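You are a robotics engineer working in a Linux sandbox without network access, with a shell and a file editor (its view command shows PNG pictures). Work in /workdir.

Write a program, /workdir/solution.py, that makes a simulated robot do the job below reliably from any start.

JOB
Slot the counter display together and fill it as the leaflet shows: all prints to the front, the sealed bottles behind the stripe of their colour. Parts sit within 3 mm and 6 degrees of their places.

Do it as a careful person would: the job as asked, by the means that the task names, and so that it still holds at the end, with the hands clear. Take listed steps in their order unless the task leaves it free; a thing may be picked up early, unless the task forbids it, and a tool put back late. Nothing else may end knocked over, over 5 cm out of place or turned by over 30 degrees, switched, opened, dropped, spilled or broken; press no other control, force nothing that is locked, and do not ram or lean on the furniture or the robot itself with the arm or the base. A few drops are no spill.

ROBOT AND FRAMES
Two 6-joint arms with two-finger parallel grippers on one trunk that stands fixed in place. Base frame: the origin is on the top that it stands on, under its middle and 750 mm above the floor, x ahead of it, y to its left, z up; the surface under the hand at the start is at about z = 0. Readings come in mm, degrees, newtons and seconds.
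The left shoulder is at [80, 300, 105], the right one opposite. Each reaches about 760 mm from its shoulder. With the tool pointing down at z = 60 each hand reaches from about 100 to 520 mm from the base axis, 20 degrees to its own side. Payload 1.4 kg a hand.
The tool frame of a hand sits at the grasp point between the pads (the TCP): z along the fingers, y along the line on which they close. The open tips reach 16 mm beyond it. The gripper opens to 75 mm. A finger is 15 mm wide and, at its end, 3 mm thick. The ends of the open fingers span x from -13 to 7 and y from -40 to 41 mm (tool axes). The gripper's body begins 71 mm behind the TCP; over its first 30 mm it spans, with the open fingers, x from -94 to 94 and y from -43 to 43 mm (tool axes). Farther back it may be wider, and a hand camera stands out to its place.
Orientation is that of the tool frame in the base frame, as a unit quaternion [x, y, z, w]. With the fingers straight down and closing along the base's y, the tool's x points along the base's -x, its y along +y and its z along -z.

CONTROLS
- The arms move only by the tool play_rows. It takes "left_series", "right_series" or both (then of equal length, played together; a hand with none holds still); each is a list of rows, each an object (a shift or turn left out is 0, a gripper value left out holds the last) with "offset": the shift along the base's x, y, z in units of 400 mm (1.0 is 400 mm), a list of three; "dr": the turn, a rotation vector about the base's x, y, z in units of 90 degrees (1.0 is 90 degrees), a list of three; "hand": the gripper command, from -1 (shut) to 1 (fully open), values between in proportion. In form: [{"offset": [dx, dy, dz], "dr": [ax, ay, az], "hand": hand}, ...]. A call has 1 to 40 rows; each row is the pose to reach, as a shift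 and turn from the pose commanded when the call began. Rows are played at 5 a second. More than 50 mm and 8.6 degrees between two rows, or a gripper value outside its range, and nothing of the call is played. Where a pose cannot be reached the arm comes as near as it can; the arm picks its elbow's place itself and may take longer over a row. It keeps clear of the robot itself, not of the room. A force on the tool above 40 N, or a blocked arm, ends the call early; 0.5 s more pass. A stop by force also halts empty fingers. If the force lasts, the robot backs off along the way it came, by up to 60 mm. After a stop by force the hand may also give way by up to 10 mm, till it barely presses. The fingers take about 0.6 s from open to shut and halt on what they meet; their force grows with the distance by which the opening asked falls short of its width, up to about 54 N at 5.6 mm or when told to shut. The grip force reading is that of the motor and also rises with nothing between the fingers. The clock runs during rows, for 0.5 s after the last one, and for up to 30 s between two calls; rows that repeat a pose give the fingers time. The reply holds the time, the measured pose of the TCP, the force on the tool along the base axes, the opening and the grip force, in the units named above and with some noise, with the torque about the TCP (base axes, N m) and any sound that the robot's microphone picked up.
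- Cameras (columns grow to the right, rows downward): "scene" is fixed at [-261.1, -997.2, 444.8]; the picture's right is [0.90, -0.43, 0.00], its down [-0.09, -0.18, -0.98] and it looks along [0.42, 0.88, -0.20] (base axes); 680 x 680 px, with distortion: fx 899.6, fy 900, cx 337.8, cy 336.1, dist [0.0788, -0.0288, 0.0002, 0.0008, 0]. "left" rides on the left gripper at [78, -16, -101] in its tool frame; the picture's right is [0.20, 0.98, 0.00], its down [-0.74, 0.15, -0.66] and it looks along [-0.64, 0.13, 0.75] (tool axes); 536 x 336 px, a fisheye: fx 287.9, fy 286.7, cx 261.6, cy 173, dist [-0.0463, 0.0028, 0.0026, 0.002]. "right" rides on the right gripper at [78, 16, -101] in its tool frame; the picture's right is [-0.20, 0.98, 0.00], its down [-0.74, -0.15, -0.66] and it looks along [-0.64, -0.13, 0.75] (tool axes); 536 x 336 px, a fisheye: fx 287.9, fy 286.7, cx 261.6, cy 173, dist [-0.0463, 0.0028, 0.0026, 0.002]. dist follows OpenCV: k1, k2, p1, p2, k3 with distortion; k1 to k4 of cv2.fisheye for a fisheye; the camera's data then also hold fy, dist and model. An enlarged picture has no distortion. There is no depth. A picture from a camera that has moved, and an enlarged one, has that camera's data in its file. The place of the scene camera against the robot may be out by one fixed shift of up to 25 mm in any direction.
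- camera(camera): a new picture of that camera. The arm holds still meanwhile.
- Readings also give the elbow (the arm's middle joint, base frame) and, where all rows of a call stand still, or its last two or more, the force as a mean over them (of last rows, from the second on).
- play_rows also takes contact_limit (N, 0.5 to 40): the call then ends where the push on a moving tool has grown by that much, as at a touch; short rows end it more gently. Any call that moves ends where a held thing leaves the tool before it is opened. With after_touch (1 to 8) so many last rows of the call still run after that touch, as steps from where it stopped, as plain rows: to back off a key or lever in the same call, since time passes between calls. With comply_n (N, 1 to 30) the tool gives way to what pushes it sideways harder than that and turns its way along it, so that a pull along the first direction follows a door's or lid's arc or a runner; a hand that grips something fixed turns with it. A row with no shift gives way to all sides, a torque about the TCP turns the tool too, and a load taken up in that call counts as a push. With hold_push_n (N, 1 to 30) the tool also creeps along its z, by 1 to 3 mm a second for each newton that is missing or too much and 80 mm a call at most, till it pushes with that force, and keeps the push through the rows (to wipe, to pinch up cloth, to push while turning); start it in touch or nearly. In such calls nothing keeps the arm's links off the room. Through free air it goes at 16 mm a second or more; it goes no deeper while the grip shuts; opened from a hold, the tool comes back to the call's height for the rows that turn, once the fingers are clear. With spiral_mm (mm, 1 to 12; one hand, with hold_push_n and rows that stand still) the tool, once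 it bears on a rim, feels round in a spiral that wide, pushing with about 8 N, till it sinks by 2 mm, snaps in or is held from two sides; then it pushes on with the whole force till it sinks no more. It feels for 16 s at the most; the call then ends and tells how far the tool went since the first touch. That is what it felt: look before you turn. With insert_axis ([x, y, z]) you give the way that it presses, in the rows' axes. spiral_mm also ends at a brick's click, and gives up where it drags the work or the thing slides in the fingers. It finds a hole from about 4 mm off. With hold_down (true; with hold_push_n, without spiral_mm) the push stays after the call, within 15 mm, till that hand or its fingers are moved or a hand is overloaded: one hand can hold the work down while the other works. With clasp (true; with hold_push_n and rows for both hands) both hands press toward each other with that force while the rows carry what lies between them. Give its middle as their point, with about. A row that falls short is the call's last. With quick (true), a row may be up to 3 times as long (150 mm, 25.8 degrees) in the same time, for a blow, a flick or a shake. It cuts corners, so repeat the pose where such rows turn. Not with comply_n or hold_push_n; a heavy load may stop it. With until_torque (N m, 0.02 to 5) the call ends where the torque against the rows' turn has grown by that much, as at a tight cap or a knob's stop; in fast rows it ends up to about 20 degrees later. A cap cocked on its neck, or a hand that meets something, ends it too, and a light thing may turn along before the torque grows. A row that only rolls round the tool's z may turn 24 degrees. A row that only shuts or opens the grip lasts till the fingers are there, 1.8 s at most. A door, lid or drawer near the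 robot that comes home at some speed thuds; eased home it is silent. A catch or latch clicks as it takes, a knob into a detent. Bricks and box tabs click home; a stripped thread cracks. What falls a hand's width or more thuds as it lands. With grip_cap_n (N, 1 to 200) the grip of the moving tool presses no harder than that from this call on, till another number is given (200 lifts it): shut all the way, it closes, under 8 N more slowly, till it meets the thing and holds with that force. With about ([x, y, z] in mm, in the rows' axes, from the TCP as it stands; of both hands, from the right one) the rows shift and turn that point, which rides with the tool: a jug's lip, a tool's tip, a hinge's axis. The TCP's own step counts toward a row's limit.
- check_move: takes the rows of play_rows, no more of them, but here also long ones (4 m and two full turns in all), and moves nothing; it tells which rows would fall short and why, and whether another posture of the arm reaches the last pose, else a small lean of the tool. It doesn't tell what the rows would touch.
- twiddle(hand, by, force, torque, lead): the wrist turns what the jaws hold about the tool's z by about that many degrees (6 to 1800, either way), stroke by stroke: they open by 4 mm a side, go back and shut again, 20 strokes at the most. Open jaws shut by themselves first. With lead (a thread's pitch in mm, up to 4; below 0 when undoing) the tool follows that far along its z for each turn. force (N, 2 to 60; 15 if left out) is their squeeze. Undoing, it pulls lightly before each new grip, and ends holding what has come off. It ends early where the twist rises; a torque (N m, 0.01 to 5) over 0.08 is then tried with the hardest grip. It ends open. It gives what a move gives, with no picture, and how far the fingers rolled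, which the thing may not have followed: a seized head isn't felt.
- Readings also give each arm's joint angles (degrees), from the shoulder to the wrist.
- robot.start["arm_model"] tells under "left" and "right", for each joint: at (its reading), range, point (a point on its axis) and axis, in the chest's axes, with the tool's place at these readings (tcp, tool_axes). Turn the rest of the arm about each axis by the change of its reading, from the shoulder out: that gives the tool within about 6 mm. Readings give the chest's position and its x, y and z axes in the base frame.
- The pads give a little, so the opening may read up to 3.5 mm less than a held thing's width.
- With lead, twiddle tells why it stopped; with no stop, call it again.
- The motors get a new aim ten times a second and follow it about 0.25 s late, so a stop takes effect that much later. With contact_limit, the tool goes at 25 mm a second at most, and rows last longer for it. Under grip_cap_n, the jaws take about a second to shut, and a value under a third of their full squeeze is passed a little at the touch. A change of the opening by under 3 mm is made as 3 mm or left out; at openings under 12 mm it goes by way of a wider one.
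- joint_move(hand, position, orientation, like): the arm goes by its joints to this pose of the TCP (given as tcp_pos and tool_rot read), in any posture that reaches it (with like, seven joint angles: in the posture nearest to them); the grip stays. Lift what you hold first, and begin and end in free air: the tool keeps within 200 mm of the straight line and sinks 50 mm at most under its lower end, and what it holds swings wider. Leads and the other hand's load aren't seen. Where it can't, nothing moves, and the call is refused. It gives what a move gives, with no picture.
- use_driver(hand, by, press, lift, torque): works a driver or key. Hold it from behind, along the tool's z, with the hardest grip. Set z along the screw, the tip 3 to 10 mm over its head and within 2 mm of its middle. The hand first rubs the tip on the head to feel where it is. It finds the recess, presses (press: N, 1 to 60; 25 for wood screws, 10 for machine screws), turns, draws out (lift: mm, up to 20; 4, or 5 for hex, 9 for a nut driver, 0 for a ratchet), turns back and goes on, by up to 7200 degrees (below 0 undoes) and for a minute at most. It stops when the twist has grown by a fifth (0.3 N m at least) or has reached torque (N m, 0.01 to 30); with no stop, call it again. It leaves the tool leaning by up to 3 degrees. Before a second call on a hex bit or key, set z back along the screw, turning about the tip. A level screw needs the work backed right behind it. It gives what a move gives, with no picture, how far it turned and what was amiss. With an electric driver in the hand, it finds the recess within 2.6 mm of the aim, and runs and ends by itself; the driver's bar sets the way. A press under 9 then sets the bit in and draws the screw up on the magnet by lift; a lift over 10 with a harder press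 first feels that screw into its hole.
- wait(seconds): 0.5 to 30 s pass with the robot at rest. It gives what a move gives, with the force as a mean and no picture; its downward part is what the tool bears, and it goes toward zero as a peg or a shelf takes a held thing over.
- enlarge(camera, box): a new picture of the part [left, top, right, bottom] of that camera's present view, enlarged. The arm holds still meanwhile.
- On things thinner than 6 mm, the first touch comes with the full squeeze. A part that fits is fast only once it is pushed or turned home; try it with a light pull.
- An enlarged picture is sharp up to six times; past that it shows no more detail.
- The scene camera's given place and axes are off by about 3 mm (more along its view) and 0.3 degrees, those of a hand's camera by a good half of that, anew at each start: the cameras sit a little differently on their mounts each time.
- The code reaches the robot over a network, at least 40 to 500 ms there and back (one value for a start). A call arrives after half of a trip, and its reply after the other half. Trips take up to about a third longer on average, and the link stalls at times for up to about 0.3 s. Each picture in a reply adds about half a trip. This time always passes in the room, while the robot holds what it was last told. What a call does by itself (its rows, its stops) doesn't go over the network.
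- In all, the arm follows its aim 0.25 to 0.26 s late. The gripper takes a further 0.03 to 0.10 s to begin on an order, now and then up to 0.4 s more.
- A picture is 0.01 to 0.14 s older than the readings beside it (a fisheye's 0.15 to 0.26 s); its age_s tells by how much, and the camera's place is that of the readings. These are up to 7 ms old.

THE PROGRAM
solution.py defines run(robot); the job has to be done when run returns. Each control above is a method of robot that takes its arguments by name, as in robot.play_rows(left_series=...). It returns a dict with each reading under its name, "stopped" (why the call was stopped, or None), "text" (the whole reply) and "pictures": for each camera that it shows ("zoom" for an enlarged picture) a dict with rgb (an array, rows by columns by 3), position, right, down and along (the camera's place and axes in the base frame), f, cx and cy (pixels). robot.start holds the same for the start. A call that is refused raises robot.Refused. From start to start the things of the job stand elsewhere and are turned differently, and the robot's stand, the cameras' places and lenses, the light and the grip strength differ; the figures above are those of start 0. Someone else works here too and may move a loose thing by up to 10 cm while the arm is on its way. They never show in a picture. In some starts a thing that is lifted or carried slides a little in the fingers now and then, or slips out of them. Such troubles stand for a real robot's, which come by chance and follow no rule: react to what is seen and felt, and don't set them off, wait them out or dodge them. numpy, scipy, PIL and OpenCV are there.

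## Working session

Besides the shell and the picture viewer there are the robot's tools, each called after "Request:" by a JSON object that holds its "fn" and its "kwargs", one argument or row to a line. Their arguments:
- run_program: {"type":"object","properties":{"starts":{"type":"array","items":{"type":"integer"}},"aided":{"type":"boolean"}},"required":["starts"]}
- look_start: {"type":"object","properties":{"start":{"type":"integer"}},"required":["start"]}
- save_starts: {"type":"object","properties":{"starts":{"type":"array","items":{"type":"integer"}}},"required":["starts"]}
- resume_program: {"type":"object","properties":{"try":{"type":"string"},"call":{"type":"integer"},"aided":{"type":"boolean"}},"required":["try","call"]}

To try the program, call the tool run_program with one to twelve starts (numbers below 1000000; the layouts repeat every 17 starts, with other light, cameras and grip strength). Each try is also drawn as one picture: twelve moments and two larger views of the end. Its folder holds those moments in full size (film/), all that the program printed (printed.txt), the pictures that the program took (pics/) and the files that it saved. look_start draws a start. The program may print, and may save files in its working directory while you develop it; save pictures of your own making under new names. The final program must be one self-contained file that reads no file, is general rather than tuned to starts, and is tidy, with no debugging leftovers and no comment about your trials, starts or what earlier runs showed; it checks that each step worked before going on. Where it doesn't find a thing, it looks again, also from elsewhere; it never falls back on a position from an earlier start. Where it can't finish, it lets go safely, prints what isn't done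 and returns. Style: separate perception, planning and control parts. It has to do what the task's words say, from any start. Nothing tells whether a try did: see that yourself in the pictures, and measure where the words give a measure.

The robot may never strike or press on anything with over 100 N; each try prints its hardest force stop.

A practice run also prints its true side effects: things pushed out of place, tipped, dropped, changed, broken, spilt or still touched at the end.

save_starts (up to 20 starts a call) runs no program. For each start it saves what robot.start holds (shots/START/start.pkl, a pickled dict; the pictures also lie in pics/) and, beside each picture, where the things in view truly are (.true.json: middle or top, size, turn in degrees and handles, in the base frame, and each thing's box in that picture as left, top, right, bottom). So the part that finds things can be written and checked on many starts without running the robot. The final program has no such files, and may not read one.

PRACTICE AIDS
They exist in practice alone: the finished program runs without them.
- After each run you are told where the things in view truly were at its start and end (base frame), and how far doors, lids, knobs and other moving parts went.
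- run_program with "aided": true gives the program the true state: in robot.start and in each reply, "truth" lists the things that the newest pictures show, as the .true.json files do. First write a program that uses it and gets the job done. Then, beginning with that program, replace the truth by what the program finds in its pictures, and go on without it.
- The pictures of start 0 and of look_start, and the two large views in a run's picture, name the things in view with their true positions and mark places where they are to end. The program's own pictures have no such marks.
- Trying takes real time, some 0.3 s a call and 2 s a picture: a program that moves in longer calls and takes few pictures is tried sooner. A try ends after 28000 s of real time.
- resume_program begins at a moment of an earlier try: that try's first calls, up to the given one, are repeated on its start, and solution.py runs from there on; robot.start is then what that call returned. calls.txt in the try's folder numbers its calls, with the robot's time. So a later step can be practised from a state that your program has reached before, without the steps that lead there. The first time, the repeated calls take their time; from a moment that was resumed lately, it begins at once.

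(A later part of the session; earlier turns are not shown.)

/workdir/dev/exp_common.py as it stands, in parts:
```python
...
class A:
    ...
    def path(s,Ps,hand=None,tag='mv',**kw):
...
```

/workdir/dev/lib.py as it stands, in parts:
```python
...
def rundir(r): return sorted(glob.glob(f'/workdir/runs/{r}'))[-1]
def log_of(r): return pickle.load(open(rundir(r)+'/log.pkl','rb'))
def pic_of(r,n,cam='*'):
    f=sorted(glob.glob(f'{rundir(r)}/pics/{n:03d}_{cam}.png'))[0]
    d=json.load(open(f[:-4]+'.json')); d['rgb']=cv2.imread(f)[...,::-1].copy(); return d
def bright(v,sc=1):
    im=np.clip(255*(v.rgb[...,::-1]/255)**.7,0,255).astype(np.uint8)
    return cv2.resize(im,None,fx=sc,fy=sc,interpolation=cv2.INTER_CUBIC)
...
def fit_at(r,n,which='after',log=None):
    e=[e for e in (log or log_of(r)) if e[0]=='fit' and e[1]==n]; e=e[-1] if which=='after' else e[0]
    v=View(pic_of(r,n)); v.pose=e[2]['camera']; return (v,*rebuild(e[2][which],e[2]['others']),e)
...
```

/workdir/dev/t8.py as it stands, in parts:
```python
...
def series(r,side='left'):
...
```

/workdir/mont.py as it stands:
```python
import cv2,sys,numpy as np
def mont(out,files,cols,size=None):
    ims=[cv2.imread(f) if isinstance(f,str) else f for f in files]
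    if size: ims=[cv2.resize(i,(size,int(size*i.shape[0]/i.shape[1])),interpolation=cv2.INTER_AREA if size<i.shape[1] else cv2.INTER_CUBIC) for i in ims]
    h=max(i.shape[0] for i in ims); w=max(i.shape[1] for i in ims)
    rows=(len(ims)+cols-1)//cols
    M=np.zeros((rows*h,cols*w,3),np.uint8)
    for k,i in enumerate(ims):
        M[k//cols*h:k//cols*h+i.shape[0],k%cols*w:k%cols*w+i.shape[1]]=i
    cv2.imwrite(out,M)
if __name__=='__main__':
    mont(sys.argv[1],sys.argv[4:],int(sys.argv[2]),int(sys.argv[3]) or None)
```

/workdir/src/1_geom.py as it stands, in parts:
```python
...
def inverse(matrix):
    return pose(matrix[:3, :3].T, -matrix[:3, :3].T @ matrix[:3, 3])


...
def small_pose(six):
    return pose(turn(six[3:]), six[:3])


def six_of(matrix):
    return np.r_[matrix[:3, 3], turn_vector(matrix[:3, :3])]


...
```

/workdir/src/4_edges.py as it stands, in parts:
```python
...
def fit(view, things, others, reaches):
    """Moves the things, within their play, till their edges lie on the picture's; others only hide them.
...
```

```bash
cd /workdir; for k in 0 2; do grep -E '^(pick|at grasp|gripped|lifted|high|h0|hover|down|spiral)' runs/011_start$k/printed.txt | cut -c1-150 | head -21; echo; done; cd dev; python3 - <<'E'
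from lib import *
for e in log_of('011_start0'):
    if e[0]=='play_rows' and 'spiral_mm' in e[2]: print([l for l in e[3]['text'].split('\n') if not l.startswith(('left_','right_','chest'))], e[3]['stopped'])
E
```

```text
pick look 13 [364.49  38.46   0.82  -0.24   0.45   0.  ] [ 51.03  -0.39   8.01   0.    -0.01 -90.01] 0.6476357325185348 0.8149233375123835
at grasp 18 [ 2.87 -0.52  4.89 -0.26 -0.37 -0.16] 0.6869368831496594 0.2811429990872707 [-0.21 -0.12  1.09 -0.56 -0.25  0.2 ]
gripped 22 3.1 [-3.8  1.9 -0.3] [367.84  39.19   1.55  -0.43   0.16  -0.09] 0.662838911360038 0.2792331717849633 [ -1.49  -0.51  57.74  -0.6  179.51  
lifted [-4.1  3.8 -1.3] [-0.04 -1.49 23.77 -0.08 -0.1  -0.49]
high     26 [ 0.4  1.2 -5.2  0.4  0.4 -4.7 -0.4] base [308.  240.8   0.1] held [ -1.5  57.7 179.5] 0.89 0.72 [ 0.3 -0.6  2.2]
high     27 [ 0.3  0.6 -5.6  0.3  0.1 -5.3 -0.6] base [308.2 241.5  -0. ] held [ -1.5  57.7 179.5] 0.93 0.65 [ 0.3 -0.6  2.2]
h0       29 [  0.9   0.3 -15.2   0.9   0.4 -11.8  -0.4] base [308.1 241.6  -0.2] held [ -1.5  57.7 179.5] 0.91 0.67 [2.9 0.9 1.8]
hover    32 [ 0.1  0.6 -3.8 -0.   0.9  1.1 -0.1] base [308.  241.3  -0.3] held [ -1.5  57.7 179.6] 0.92 0.66 [3.  1.6 0.6]
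down     34 [  1.1   0.4 -12.7   0.9   0.5  -7.3   0. ] base [308.1 241.2  -0.3] held [ -1.5  57.7 179.5] 0.90 0.66 [0.3 0.1 2.9]
h0       36 [  1.1   0.2 -13.7   0.9   0.3  -8.6   0.1] base [308.  240.7  -0.4] held [ -1.5  57.7 179.5] 0.91 0.67 [0.4 1.  0.9]
hover    39 [ 0.7 -0.4 -5.9  0.6 -0.4 -2.   0.1] base [307.8 241.2  -0.2] held [ -1.5  57.7 179.6] 0.91 0.68 [-2.2 -0.4 -0.9]
down     41 [  1.1  -0.4 -15.8   0.9  -0.4 -11.7   0.1] base [308.1 240.9  -0.2] held [ -1.5  57.7 179.5] 0.90 0.66 [-0.3  0.7  1.3]
h0       43 [  0.5  -0.4 -15.4   0.4  -0.3 -11.5   0.1] base [307.8 241.6  -0.1] held [ -1.5  57.7 179.5] 0.91 0.68 [ 0.7 -0.6  0.5]
hover    46 [ 0.2  0.6 -4.7  0.   0.8  0.1 -0.3] base [307.5 242.1  -0.1] held [ -1.5  57.7 179.6] 0.91 0.67 [-2.8 -0.4 -2.2]
down     48 [  1.1   0.5 -14.3   0.9   0.5  -9.2  -0.4] base [308.3 242.2  -0.1] held [ -1.5  57.7 179.5] 0.90 0.68 [ 1.2 -1.9  1.3]
h0       50 [  1.   -0.3 -14.3   0.8   0.1  -9.3  -0.4] base [307.7 240.8  -0.4] held [ -1.5  57.7 179.5] 0.90 0.67 [0.8 0.8 2.1]
hover    53 [ 0.1 -0.4 -5.4 -0.  -0.4 -1.1  0.5] base [307.5 240.5  -0.3] held [ -1.5  57.7 179.6] 0.92 0.68 [-2.7  0.8 -2. ]
down     55 [  1.   -0.3 -15.5   0.9  -0.3 -11.3   0.8] base [308.1 240.2  -0.4] held [ -1.5  57.7 179.5] 0.90 0.68 [0.6 1.7 1.6]
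h0       57 [  0.5   0.5 -15.2   0.4   0.4 -11.1   0.3] base [308.1 241.5  -0.1] held [ -1.5  57.7 179.5] 0.89 0.67 [ 1.9 -0.8  0. ]
hover    60 [ 0.1  0.6 -6.7  0.   0.6 -2.5 -0.3] base [307.5 242.1  -0.1] held [ -1.5  57.7 179.6] 0.91 0.68 [ 0.2 -1.3 -2. ]
down     62 [  1.    0.5 -13.8   0.9   0.5  -9.   -0.6] base [308.1 242.2  -0.1] held [ -1.5  57.7 179.5] 0.89 0.67 [ 1.5 -1.8  1.8]

pick look 13 [351.15  89.1   -0.05  -0.18  -0.11   0.12] [ 51.03   0.03   8.    -0.36   0.37 -90.05] 0.5089124768354414 0.8623678680856528
at grasp 18 [-2.19  0.41 -0.17 -0.26  0.21 -0.09] 0.6189751387891899 0.6157974356838065 [ 0.47  0.94 -1.34  0.74  0.71  0.65]
gripped 23 3.0 [ 2.  -1.4  0.4] [350.52  89.82   0.37  -0.32   0.2    0.18] 0.6079495584557791 0.43446612183488403 [ -0.31  -0.18  55.08   0.   179.32
lifted [ 0.1 -0.6 -2.2] [ 1.66 -0.67  4.8  -0.71 -0.63  0.16]
high     27 [-1.2 -2.6 13.3 -1.2 -4.3 12.8 -0.5] base [291.7 292.1   0.4] held [ -0.3  55.1 179.3] 0.87 0.71 [ 3.2 -0.5  1.7]
high     28 [-1.3 -3.2 12.9 -1.3 -4.7 12.3 -0.6] base [291.8 292.7   0.4] held [ -0.3  55.1 179.3] 0.95 0.70 [ 3.2 -0.5  1.7]
h0       30 [ 1.2  0.1  3.7  1.1 -0.1  6.8 -0.1] base [291.7 292.8   0.3] held [ -0.4  55.  179.4] 0.93 0.75 [3.5 0.3 0.6]
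hover    33 [2.4 1.4 2.7 2.2 1.7 7.3 0.1] base [291.7 292.8   0.3] held [ -0.4  55.  179.4] 0.92 0.71 [ 2.1 -0.7  1.4]
down     35 [  0.8   0.5 -10.6   0.6   0.8  -5.8  -0.1] base [291.6 292.8   0.3] held [ -0.3  55.1 179.3] 0.89 0.60 [2.1 0.  0.8]
h0       37 [ 0.8  0.6  4.   0.6  1.   8.3 -0.2] base [291.8 291.5  -0. ] held [ -0.4  55.  179.4] 0.94 0.68 [-0.8  0.   0.1]
hover    40 [ 3.4 -2.3  3.2  3.3 -2.8  8.3 -0. ] base [291.7 292.2   0.1] held [ -0.3  55.1 179.3] 0.93 0.55 [ 0.5 -0.1  1.5]
down     42 [ 4.9 -2.2 -5.7  4.7 -2.6 -0.2  0. ] base [291.6 292.7   0.3] held [ -0.3  55.1 179.3] 0.93 0.68 [ 1.5 -0.2  7. ]
h0       44 [ 2.4 -0.7  4.   2.3 -0.7  8.3 -0.1] base [291.5 293.1   0.3] held [ -0.3  55.1 179.3] 0.94 0.66 [-0.1  0.2  0.2]
hover    47 [ 1.3  1.6  2.9  1.2  1.8  7.  -0.2] base [291.9 293.2   0.3] held [ -0.4  55.  179.4] 0.93 0.76 [1.4 0.6 1.1]
down     49 [  0.6   0.7 -11.8   0.5   0.9  -7.4  -0.2] base [291.5 293.1   0.3] held [ -0.3  55.1 179.3] 0.91 0.60 [2.  0.4 1.2]
h0       51 [ 0.5 -0.   2.4  0.5  0.   6.4 -0.4] base [291.5 291.8  -0. ] held [ -0.4  55.  179.4] 0.93 0.72 [0.3 1.1 0.4]
hover    54 [ 1.3 -2.9  2.4  1.2 -3.2  6.4 -0.1] base [291.7 291.9   0.1] held [ -0.3  55.1 179.3] 0.91 0.74 [ 0.   0.5 -0.5]
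down     56 [ 4.9 -2.2 -5.7  4.7 -2.5 -0.2  0.1] base [291.5 292.5   0.3] held [ -0.3  55.1 179.3] 0.93 0.66 [3.5 0.7 3.7]
h0       58 [ 2.  -0.6  4.5  1.8 -0.5  9.2  0.1] base [291.8 293.1   0.3] held [ -0.3  55.1 179.3] 0.94 0.63 [ 0.4 -1.2  1.3]
hover    61 [ 2.1  2.5  2.7  2.   2.5  6.9 -0. ] base [291.4 292.8   0.2] held [ -0.4  55.  179.4] 0.91 0.69 [-1.3 -0.4 -0.5]
down     63 [ 4.8  3.2 -5.4  4.7  3.1 -0.3  0.1] base [291.7 292.5   0.2] held [ -0.4  55.  179.4] 0.91 0.72 [ 3.1 -0.1  7.9]

['time_s: 116.0', "left joints allow a turn about the tool's z of: [120.0, -120.0]", 'the left tool went since the first touch: [-0.4, -1.0, 0.4]'] None
['time_s: 148.3', "left joints allow a turn about the tool's z of: [130.0, -120.0]", 'the left tool went since the first touch: [0.0, -0.7, -0.9]'] None
['time_s: 177.2', "left joints allow a turn about the tool's z of: [130.0, -120.0]", 'the left tool went since the first touch: [0.0, -1.5, -0.8]'] None
```

```bash
cd /workdir/dev; python3 - <<'E'
from t8 import *
L=log_of('011_start0')
S=series('011_start0')
for s in S[:14]:
    e=[e for e in L if e[1]==s[0] and e[0]=='play_rows'][0]
    print(s[0],'lag',s[1]-s[2],s[2],e[3]['left_tcp_pos'],e[3]['left_contact_force'],[l for l in e[3]['text'].split('\n') if not l.startswith(('left','right','chest','time'))])
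E
```

```text
1 lag [-0.12 -0.85 -0.16 -0.01  0.01 -0.01] [ 0.6 21.7 69.  85.7 89.6  0.6] [394.5, 295.1, 164.7] [5.4, 0.4, 1.3] []
2 lag [ 0.15  0.28 -0.08 -0.    0.4   0.45] [19.9  4.7 89.2 85.9 89.6 19.6] [289.3, 199.9, 171.2] [2.1, -0.5, 1.3] []
4 lag [-0.25  0.06  0.6  -0.65  0.07 -0.54] [ 0.1  3.6 99.3 81.2 90.1  0.9] [287.5, 299.3, 136.1] [2.6, 0.1, 1.7] []
6 lag [ 0.05  0.44 -0.71  0.28  0.31 -0.32] [ 31.7   4.1  95.2  84.8  90.3 -45.9] [283.6, 200.3, 150.7] [-2.5, 2.6, -2.5] []
8 lag [-0.21 -0.45  0.33 -0.21  0.36  0.32] [ 16.5 -10.  104.5  65.8  96.9  16.6] [315.8, 232.0, 164.5] [4.3, -1.4, 4.8] []
10 lag [ 0.3   0.51 -0.75  0.68 -0.4  -0.43] [ 31.8   8.1  89.4  78.   78.2 -54.6] [316.8, 142.2, 148.2] [-3.1, 1.6, -1.6] []
12 lag [ 0.74  0.18  0.86 -0.39  0.94 -0.06] [ 41.7   0.8 125.   -0.5  94.9 -48.9] [415.2, 46.5, 113.3] [-0.3, 1.3, 2.2] []
14 lag [-0.44  0.43  0.75 -0.81 -0.43  0.13] [ 41.1  48.4  47.9  87.3  90.8 -47.5] [401.7, 48.7, 75.4] [-2.2, 2.0, 0.0] []
15 lag [-0.35  0.11  1.57 -1.06 -0.34  0.07] [ 40.6  49.1  47.9  86.7  90.2 -47.4] [403.8, 48.4, 69.8] [-0.4, 0.4, 1.2] []
16 lag [-0.22 -0.16  1.11 -0.63 -0.2   0.12] [ 40.5  49.   49.3  85.9  90.2 -47.4] [403.4, 50.3, 65.1] [1.5, -1.9, 2.1] []
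17 lag [-0.05 -0.29  0.55 -0.27 -0.08  0.23] [ 40.5  49.   49.2  86.2  90.2 -47.4] [402.4, 51.1, 65.2] [-3.4, 2.0, -1.5] []
19 lag [-0.21  0.32  0.41 -0.41 -0.11 -0.25] [ 40.2  49.5  46.   88.1  90.3 -47.5] [406.5, 50.4, 75.0] [0.9, -0.7, 0.7] []
20 lag [-0.1   0.5   0.13 -0.37 -0.07 -0.24] [ 40.2  49.4  47.5  87.2  90.3 -47.6] [405.4, 51.4, 69.5] [-4.2, 3.2, -0.4] []
21 lag [-0.1   0.5   0.23 -0.27 -0.07 -0.34] [ 40.2  49.4  47.4  87.1  90.3 -47.5] [405.8, 51.3, 69.5] [-3.8, 1.9, -0.3] []
```

```bash
cd /workdir/dev; python3 - <<'E'
from lib import *
import glob
seen=set()
for d in sorted(glob.glob('/workdir/runs/0[01][019]_*')):
    if not os.path.exists(d+'/log.pkl'): continue
    for e in pickle.load(open(d+'/log.pkl','rb')):
        if e[0] in('play_rows',):
            t=[l for l in e[3]['text'].split('\n') if not l.startswith(('left_','right_','chest','time','left joints allow'))]
            if t: print(d[-10:],e[1],t,[k for k in e[3] if not k.startswith(('left_','right_','chest'))])
E
python3 /workdir/mont.py /workdir/v/m.png 3 536 /workdir/runs/011_start2/pics/{023_left,030_zoom,063_zoom}.png
```

```text
009_start0 22 ['left hand out of reach, approached as far as the arm can: row 5 (row 5: joint 4 at its end (1 is at the shoulder); short by 9.0 mm and 0.0 degrees)'] ['stopped', 'text', 'time_s', 'left hand out of reach, approached as far as the arm can', "left joints allow a turn about the tool's z of", 'pictures']
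009_start8 1 ['head pan, tilt: [25.5, 49.3]'] ['stopped', 'text', 'time_s', "left joints allow a turn about the tool's z of", 'head pan, tilt', 'pictures']
009_start8 2 ['head pan, tilt: [25.5, 49.3]'] ['stopped', 'text', 'time_s', "left joints allow a turn about the tool's z of", 'head pan, tilt', 'pictures']
009_start8 4 ['head pan, tilt: [25.5, 49.3]'] ['stopped', 'text', 'time_s', "left joints allow a turn about the tool's z of", 'head pan, tilt', 'pictures']
009_start8 6 ['head pan, tilt: [25.5, 49.3]'] ['stopped', 'text', 'time_s', "left joints allow a turn about the tool's z of", 'head pan, tilt', 'pictures']
009_start8 8 ['head pan, tilt: [25.5, 49.3]'] ['stopped', 'text', 'time_s', "left joints allow a turn about the tool's z of", 'head pan, tilt', 'pictures']
009_start8 10 ['head pan, tilt: [25.5, 49.3]'] ['stopped', 'text', 'time_s', "left joints allow a turn about the tool's z of", 'head pan, tilt', 'pictures']
009_start8 12 ['head pan, tilt: [25.5, 49.3]'] ['stopped', 'text', 'time_s', "left joints allow a turn about the tool's z of", 'head pan, tilt', 'pictures']
009_start8 14 ['head pan, tilt: [25.5, 49.3]'] ['stopped', 'text', 'time_s', "left joints allow a turn about the tool's z of", 'head pan, tilt', 'pictures']
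009_start8 15 ['head pan, tilt: [25.5, 49.3]'] ['stopped', 'text', 'time_s', "left joints allow a turn about the tool's z of", 'head pan, tilt', 'pictures']
009_start8 16 ['head pan, tilt: [25.5, 49.3]'] ['stopped', 'text', 'time_s', "left joints allow a turn about the tool's z of", 'head pan, tilt', 'pictures']
009_start8 18 ['head pan, tilt: [25.5, 49.3]'] ['stopped', 'text', 'time_s', "left joints allow a turn about the tool's z of", 'head pan, tilt', 'pictures']
009_start8 20 ['head pan, tilt: [25.5, 49.3]'] ['stopped', 'text', 'time_s', "left joints allow a turn about the tool's z of", 'head pan, tilt', 'pictures']
009_start8 21 ['head pan, tilt: [25.5, 49.3]'] ['stopped', 'text', 'time_s', "left joints allow a turn about the tool's z of", 'head pan, tilt', 'pictures']
009_start8 22 ['head pan, tilt: [25.5, 49.3]'] ['stopped', 'text', 'time_s', "left joints allow a turn about the tool's z of", 'head pan, tilt', 'pictures']
009_start8 25 ['head pan, tilt: [25.5, 49.3]'] ['stopped', 'text', 'time_s', "left joints allow a turn about the tool's z of", 'head pan, tilt', 'pictures']
009_start8 26 ['head pan, tilt: [25.5, 49.3]'] ['stopped', 'text', 'time_s', "left joints allow a turn about the tool's z of", 'head pan, tilt', 'pictures']
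009_start8 28 ['head pan, tilt: [25.5, 49.3]'] ['stopped', 'text', 'time_s', "left joints allow a turn about the tool's z of", 'head pan, tilt', 'pictures']
009_start8 30 ['head pan, tilt: [25.5, 49.3]'] ['stopped', 'text', 'time_s', "left joints allow a turn about the tool's z of", 'head pan, tilt', 'pictures']
009_start8 32 ['head pan, tilt: [25.5, 49.3]'] ['stopped', 'text', 'time_s', "left joints allow a turn about the tool's z of", 'head pan, tilt', 'pictures']
009_start8 33 ['head pan, tilt: [25.5, 49.3]'] ['stopped', 'text', 'time_s', "left joints allow a turn about the tool's z of", 'head pan, tilt', 'pictures']
009_start8 34 ['head pan, tilt: [25.5, 49.3]'] ['stopped', 'text', 'time_s', "left joints allow a turn about the tool's z of", 'head pan, tilt', 'pictures']
009_start8 35 ['head pan, tilt: [25.5, 49.3]'] ['stopped', 'text', 'time_s', "left joints allow a turn about the tool's z of", 'head pan, tilt', 'pictures']
009_start8 36 ['head pan, tilt: [25.5, 49.3]'] ['stopped', 'text', 'time_s', "left joints allow a turn about the tool's z of", 'head pan, tilt', 'pictures']
009_start8 38 ['head pan, tilt: [25.5, 49.3]'] ['stopped', 'text', 'time_s', "left joints allow a turn about the tool's z of", 'head pan, tilt', 'pictures']
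009_start8 40 ['head pan, tilt: [25.5, 49.3]'] ['stopped', 'text', 'time_s', "left joints allow a turn about the tool's z of", 'head pan, tilt', 'pictures']
009_start8 42 ['head pan, tilt: [25.5, 49.3]'] ['stopped', 'text', 'time_s', "left joints allow a turn about the tool's z of", 'head pan, tilt', 'pictures']
009_start8 44 ['head pan, tilt: [25.5, 49.3]'] ['stopped', 'text', 'time_s', "left joints allow a turn about the tool's z of", 'head pan, tilt', 'pictures']
011_start0 23 ['left hand out of reach, approached as far as the arm can: row 2 (row 2: joint 4 at its end (1 is at the shoulder); short by 6.0 mm and 0.0 degrees)'] ['stopped', 'text', 'time_s', 'left hand out of reach, approached as far as the arm can', "left joints allow a turn about the tool's z of", 'pictures']
011_start0 69 ['the left tool went since the first touch: [-0.4, -1.0, 0.4]'] ['stopped', 'text', 'time_s', "left joints allow a turn about the tool's z of", 'the left tool went since the first touch', 'pictures']
011_start0 79 ['the left tool went since the first touch: [0.0, -0.7, -0.9]'] ['stopped', 'text', 'time_s', "left joints allow a turn about the tool's z of", 'the left tool went since the first touch', 'pictures']
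011_start0 89 ['the left tool went since the first touch: [0.0, -1.5, -0.8]'] ['stopped', 'text', 'time_s', "left joints allow a turn about the tool's z of", 'the left tool went since the first touch', 'pictures']
011_start2 70 ['the left tool went since the first touch: [-0.6, 0.4, 0.0]'] ['stopped', 'text', 'time_s', "left joints allow a turn about the tool's z of", 'the left tool went since the first touch', 'pictures']
011_start2 80 ['the left tool went since the first touch: [1.1, 1.1, -38.1]', 'stopped in row 2 (left hand): it sank and bears again, or is held from two sides; the commanded pose is now the measured one'] ['stopped', 'text', 'time_s', "left joints allow a turn about the tool's z of", 'the left tool went since the first touch', 'stopped in row 2 (left hand)', 'pictures']
011_start2 90 ['the left tool went since the first touch: [0.1, -1.6, -0.4]'] ['stopped', 'text', 'time_s', "left joints allow a turn about the tool's z of", 'the left tool went since the first touch', 'pictures'][ WARN:0@0.013] global loadsave.cpp:275 findDecoder imread_('/workdir/runs/011_start2/pics/023_left.png'): can't open/read file: check file path/integrity
[ WARN:0@0.013] global loadsave.cpp:275 findDecoder imread_('/workdir/runs/011_start2/pics/030_zoom.png'): can't open/read file: check file path/integrity
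[ WARN:0@0.013] global loadsave.cpp:275 findDecoder imread_('/workdir/runs/011_start2/pics/063_zoom.png'): can't open/read file: check file path/integrity
Traceback (most recent call last):
  File "/workdir/mont.py", line 12, in <module>
    mont(sys.argv[1],sys.argv[4:],int(sys.argv[2]),int(sys.argv[3]) or None)
    ~~~~^^^^^^^^^^^^^^^^^^^^^^^^^^^^^^^^^^^^^^^^^^^^^^^^^^^^^^^^^^^^^^^^^^^^
  File "/workdir/mont.py", line 4, in mont
    if size: ims=[cv2.resize(i,(size,int(size*i.shape[0]/i.shape[1])),interpolation=cv2.INTER_AREA if size<i.shape[1] else cv2.INTER_CUBIC) for i in ims]
                                              ^^^^^^^
AttributeError: 'NoneType' object has no attribute 'shape'
```

View /workdir/v/m.png

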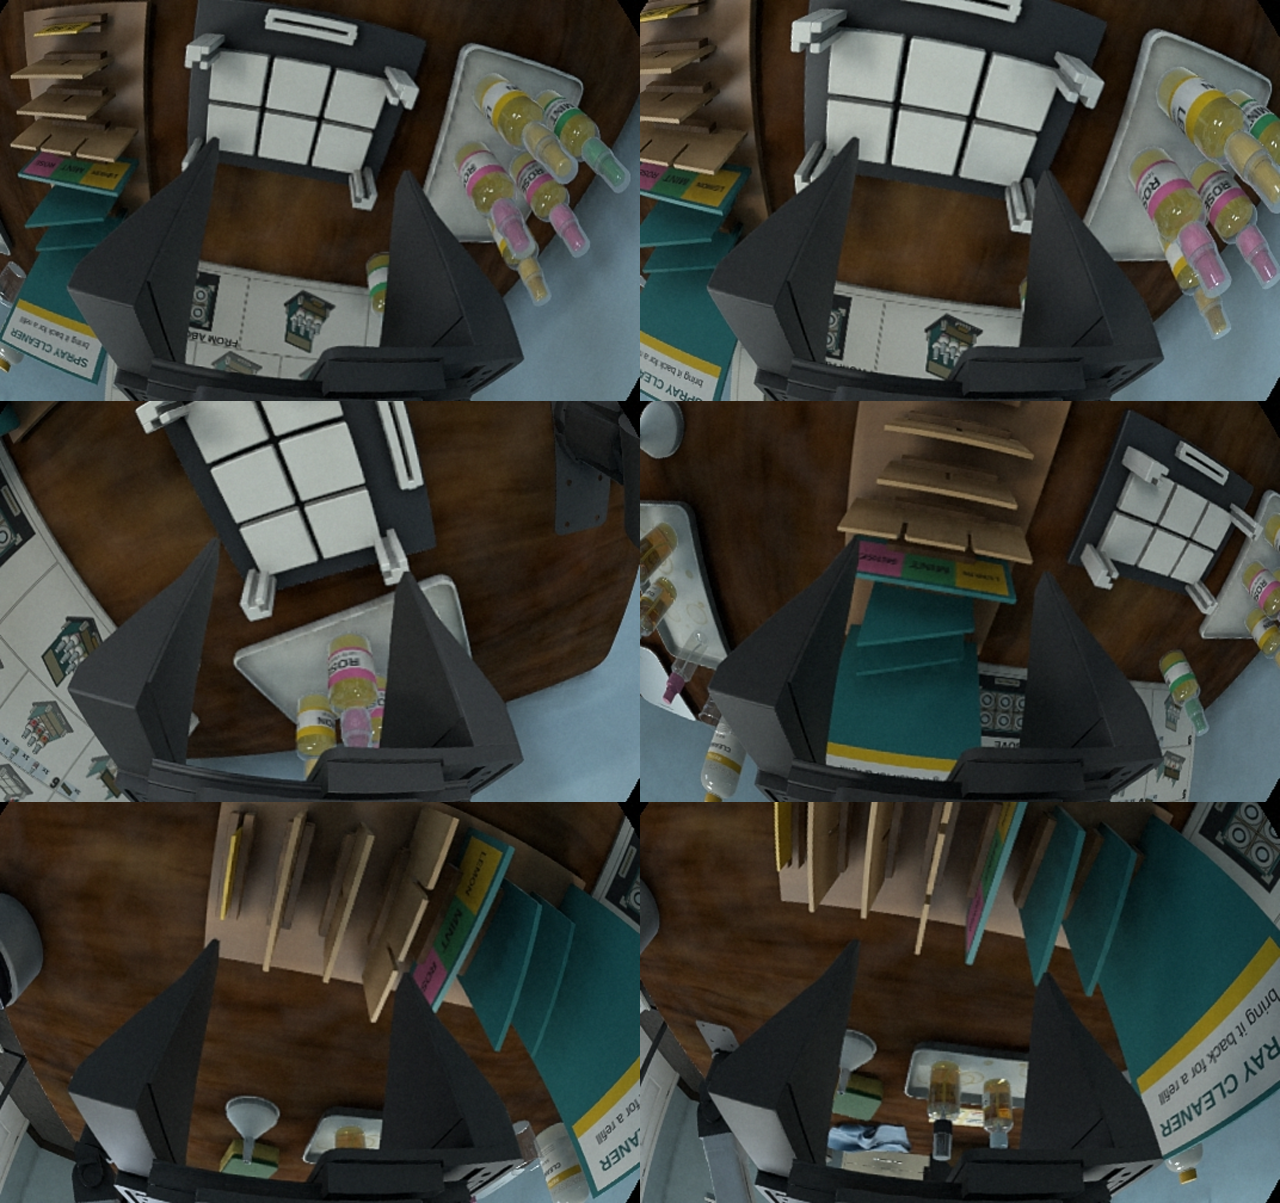

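```bash
cd /workdir; ls runs/011_start2/pics | grep png | tr '\n' ' '; grep -n 'camera\|enlarge' runs/011_start2/calls.txt | head -12 | tr '\n' ';'
```

```text
000_left.png 000_right.png 000_scene.png 003_left.png 007_left.png 010_left.png 013_left.png 016_left.png 018_left.png 024_left.png 030_left.png 036_left.png 037_zoom.png 039_zoom.png 043_zoom.png 045_zoom.png 048_zoom.png 051_zoom.png 054_zoom.png 056_zoom.png 060_zoom.png 062_zoom.png 065_zoom.png 068_zoom.png 071_zoom.png 073_zoom.png 077_zoom.png 079_zoom.png 082_zoom.png 085_zoom.png 089_zoom.png 094_zoom.png 097_zoom.png 101_zoom.png 105_zoom.png 109_zoom.png 113_zoom.png 3:3 5.2 s camera;5:5 12.2 s camera;7:7 18.0 s camera;9:9 24.0 s camera;11:11 30.1 s camera;13:13 34.3 s camera;18:18 40.9 s camera;23:23 47.2 s camera;27:27 55.8 s camera;28:28 56.5 s enlarge;30:30 58.8 s enlarge;33:33 61.8 s enlarge;
```

```bash
cd /workdir/dev; python3 - <<'E'
s=open('lib.py').read()
a=s.index('def pic_of'); b=s.index('def bright')
s=s[:a]+'''_PM={}
def pic_of(r,n,log=None):
    if r not in _PM:
        fs=[f for f in sorted(glob.glob(rundir(r)+'/pics/*.png'),key=lambda f:int(os.path.basename(f).split('_')[0])) if not os.path.basename(f).startswith('000')]
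        ns=[e[1] for e in log_of(r) if e[0] in('camera','enlarge')]
        _PM[r]=dict(zip(ns,fs[-len(ns):]))
    f=_PM[r][n]; d=json.load(open(f[:-4]+'.json')); d['rgb']=cv2.imread(f)[...,::-1].copy(); return d
'''+s[b:]
open('lib.py','w').write(s)
E
cat > t11.py <<'E'
from lib import *
for r,ns in (('011_start2',(27,28,30,35,37,63,71)),('011_start0',(27,34,77,87))):
  L=log_of(r)
  for n in ns:
    out=[]
    for kick in (np.zeros(6),np.array([2,0,-3,0,3,0.])):
        v,T,O,e=fit_at(r,n,'after',L); b=T[-1]; h=b.offset.copy(); b.home=b.offset=h@small_pose(kick); b.play=np.array([4,.15,4,.3,4,.3])
        q=fit(v,T,O,(1.5,1,.7,.4,.25,.2,.2)); out.append(six_of(inverse(h)@b.offset)); 
    print(n,*out,'%.2f'%q[b])
E
OMP_NUM_THREADS=1 python3 t11.py; python3 lib.py 011_start2 1 30 63 71
```

```text
27 [ 0.51  0.    0.18 -0.   -0.27 -0.02] [ 0.16  0.02 -0.96 -0.1   1.52 -0.02] 0.71
28 [ 0.71 -0.    0.25 -0.01 -0.45 -0.02] [ 0.69  0.02 -0.7  -0.13  1.03  0.04] 0.61
30 [ 0.09 -0.   -0.03 -0.02  0.05  0.01] [ 0.16  0.02 -0.92 -0.11  0.54 -0.02] 0.74
35 [ 0.22  0.    0.1  -0.    0.11  0.02] [ 0.01  0.02 -0.88 -0.11  0.65  0.01] 0.69
37 [ 0.61  0.01  0.28  0.02 -0.48 -0.05] [ 0.61  0.02 -0.66 -0.1   0.93 -0.  ] 0.55
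63 [ 0.23  0.    0.08 -0.   -0.06 -0.01] [ 0.04  0.02 -0.9  -0.11  0.42 -0.01] 0.71
71 [-0.14 -0.   -0.05 -0.   -0.49 -0.  ] [ 1.31  0.02 -0.5  -0.12  1.11  0.03] 0.64
27 [ 0.09  0.    0.1  -0.    0.06  0.03] [-0.05  0.02 -0.89 -0.11  0.52  0.01] 0.70
34 [ 0.27  0.    0.15 -0.01 -0.11  0.02] [ 0.08  0.02 -0.87 -0.11  0.47  0.01] 0.69
77 [-0.02  0.    0.1   0.01  0.24  0.01] [ 0.14  0.03 -0.76 -0.08  0.38 -0.02] 0.77
87 [-2.23  0.   -0.5   0.05  2.99  0.08] [-2.15  0.03 -1.24 -0.02  3.32  0.02] 0.81
```

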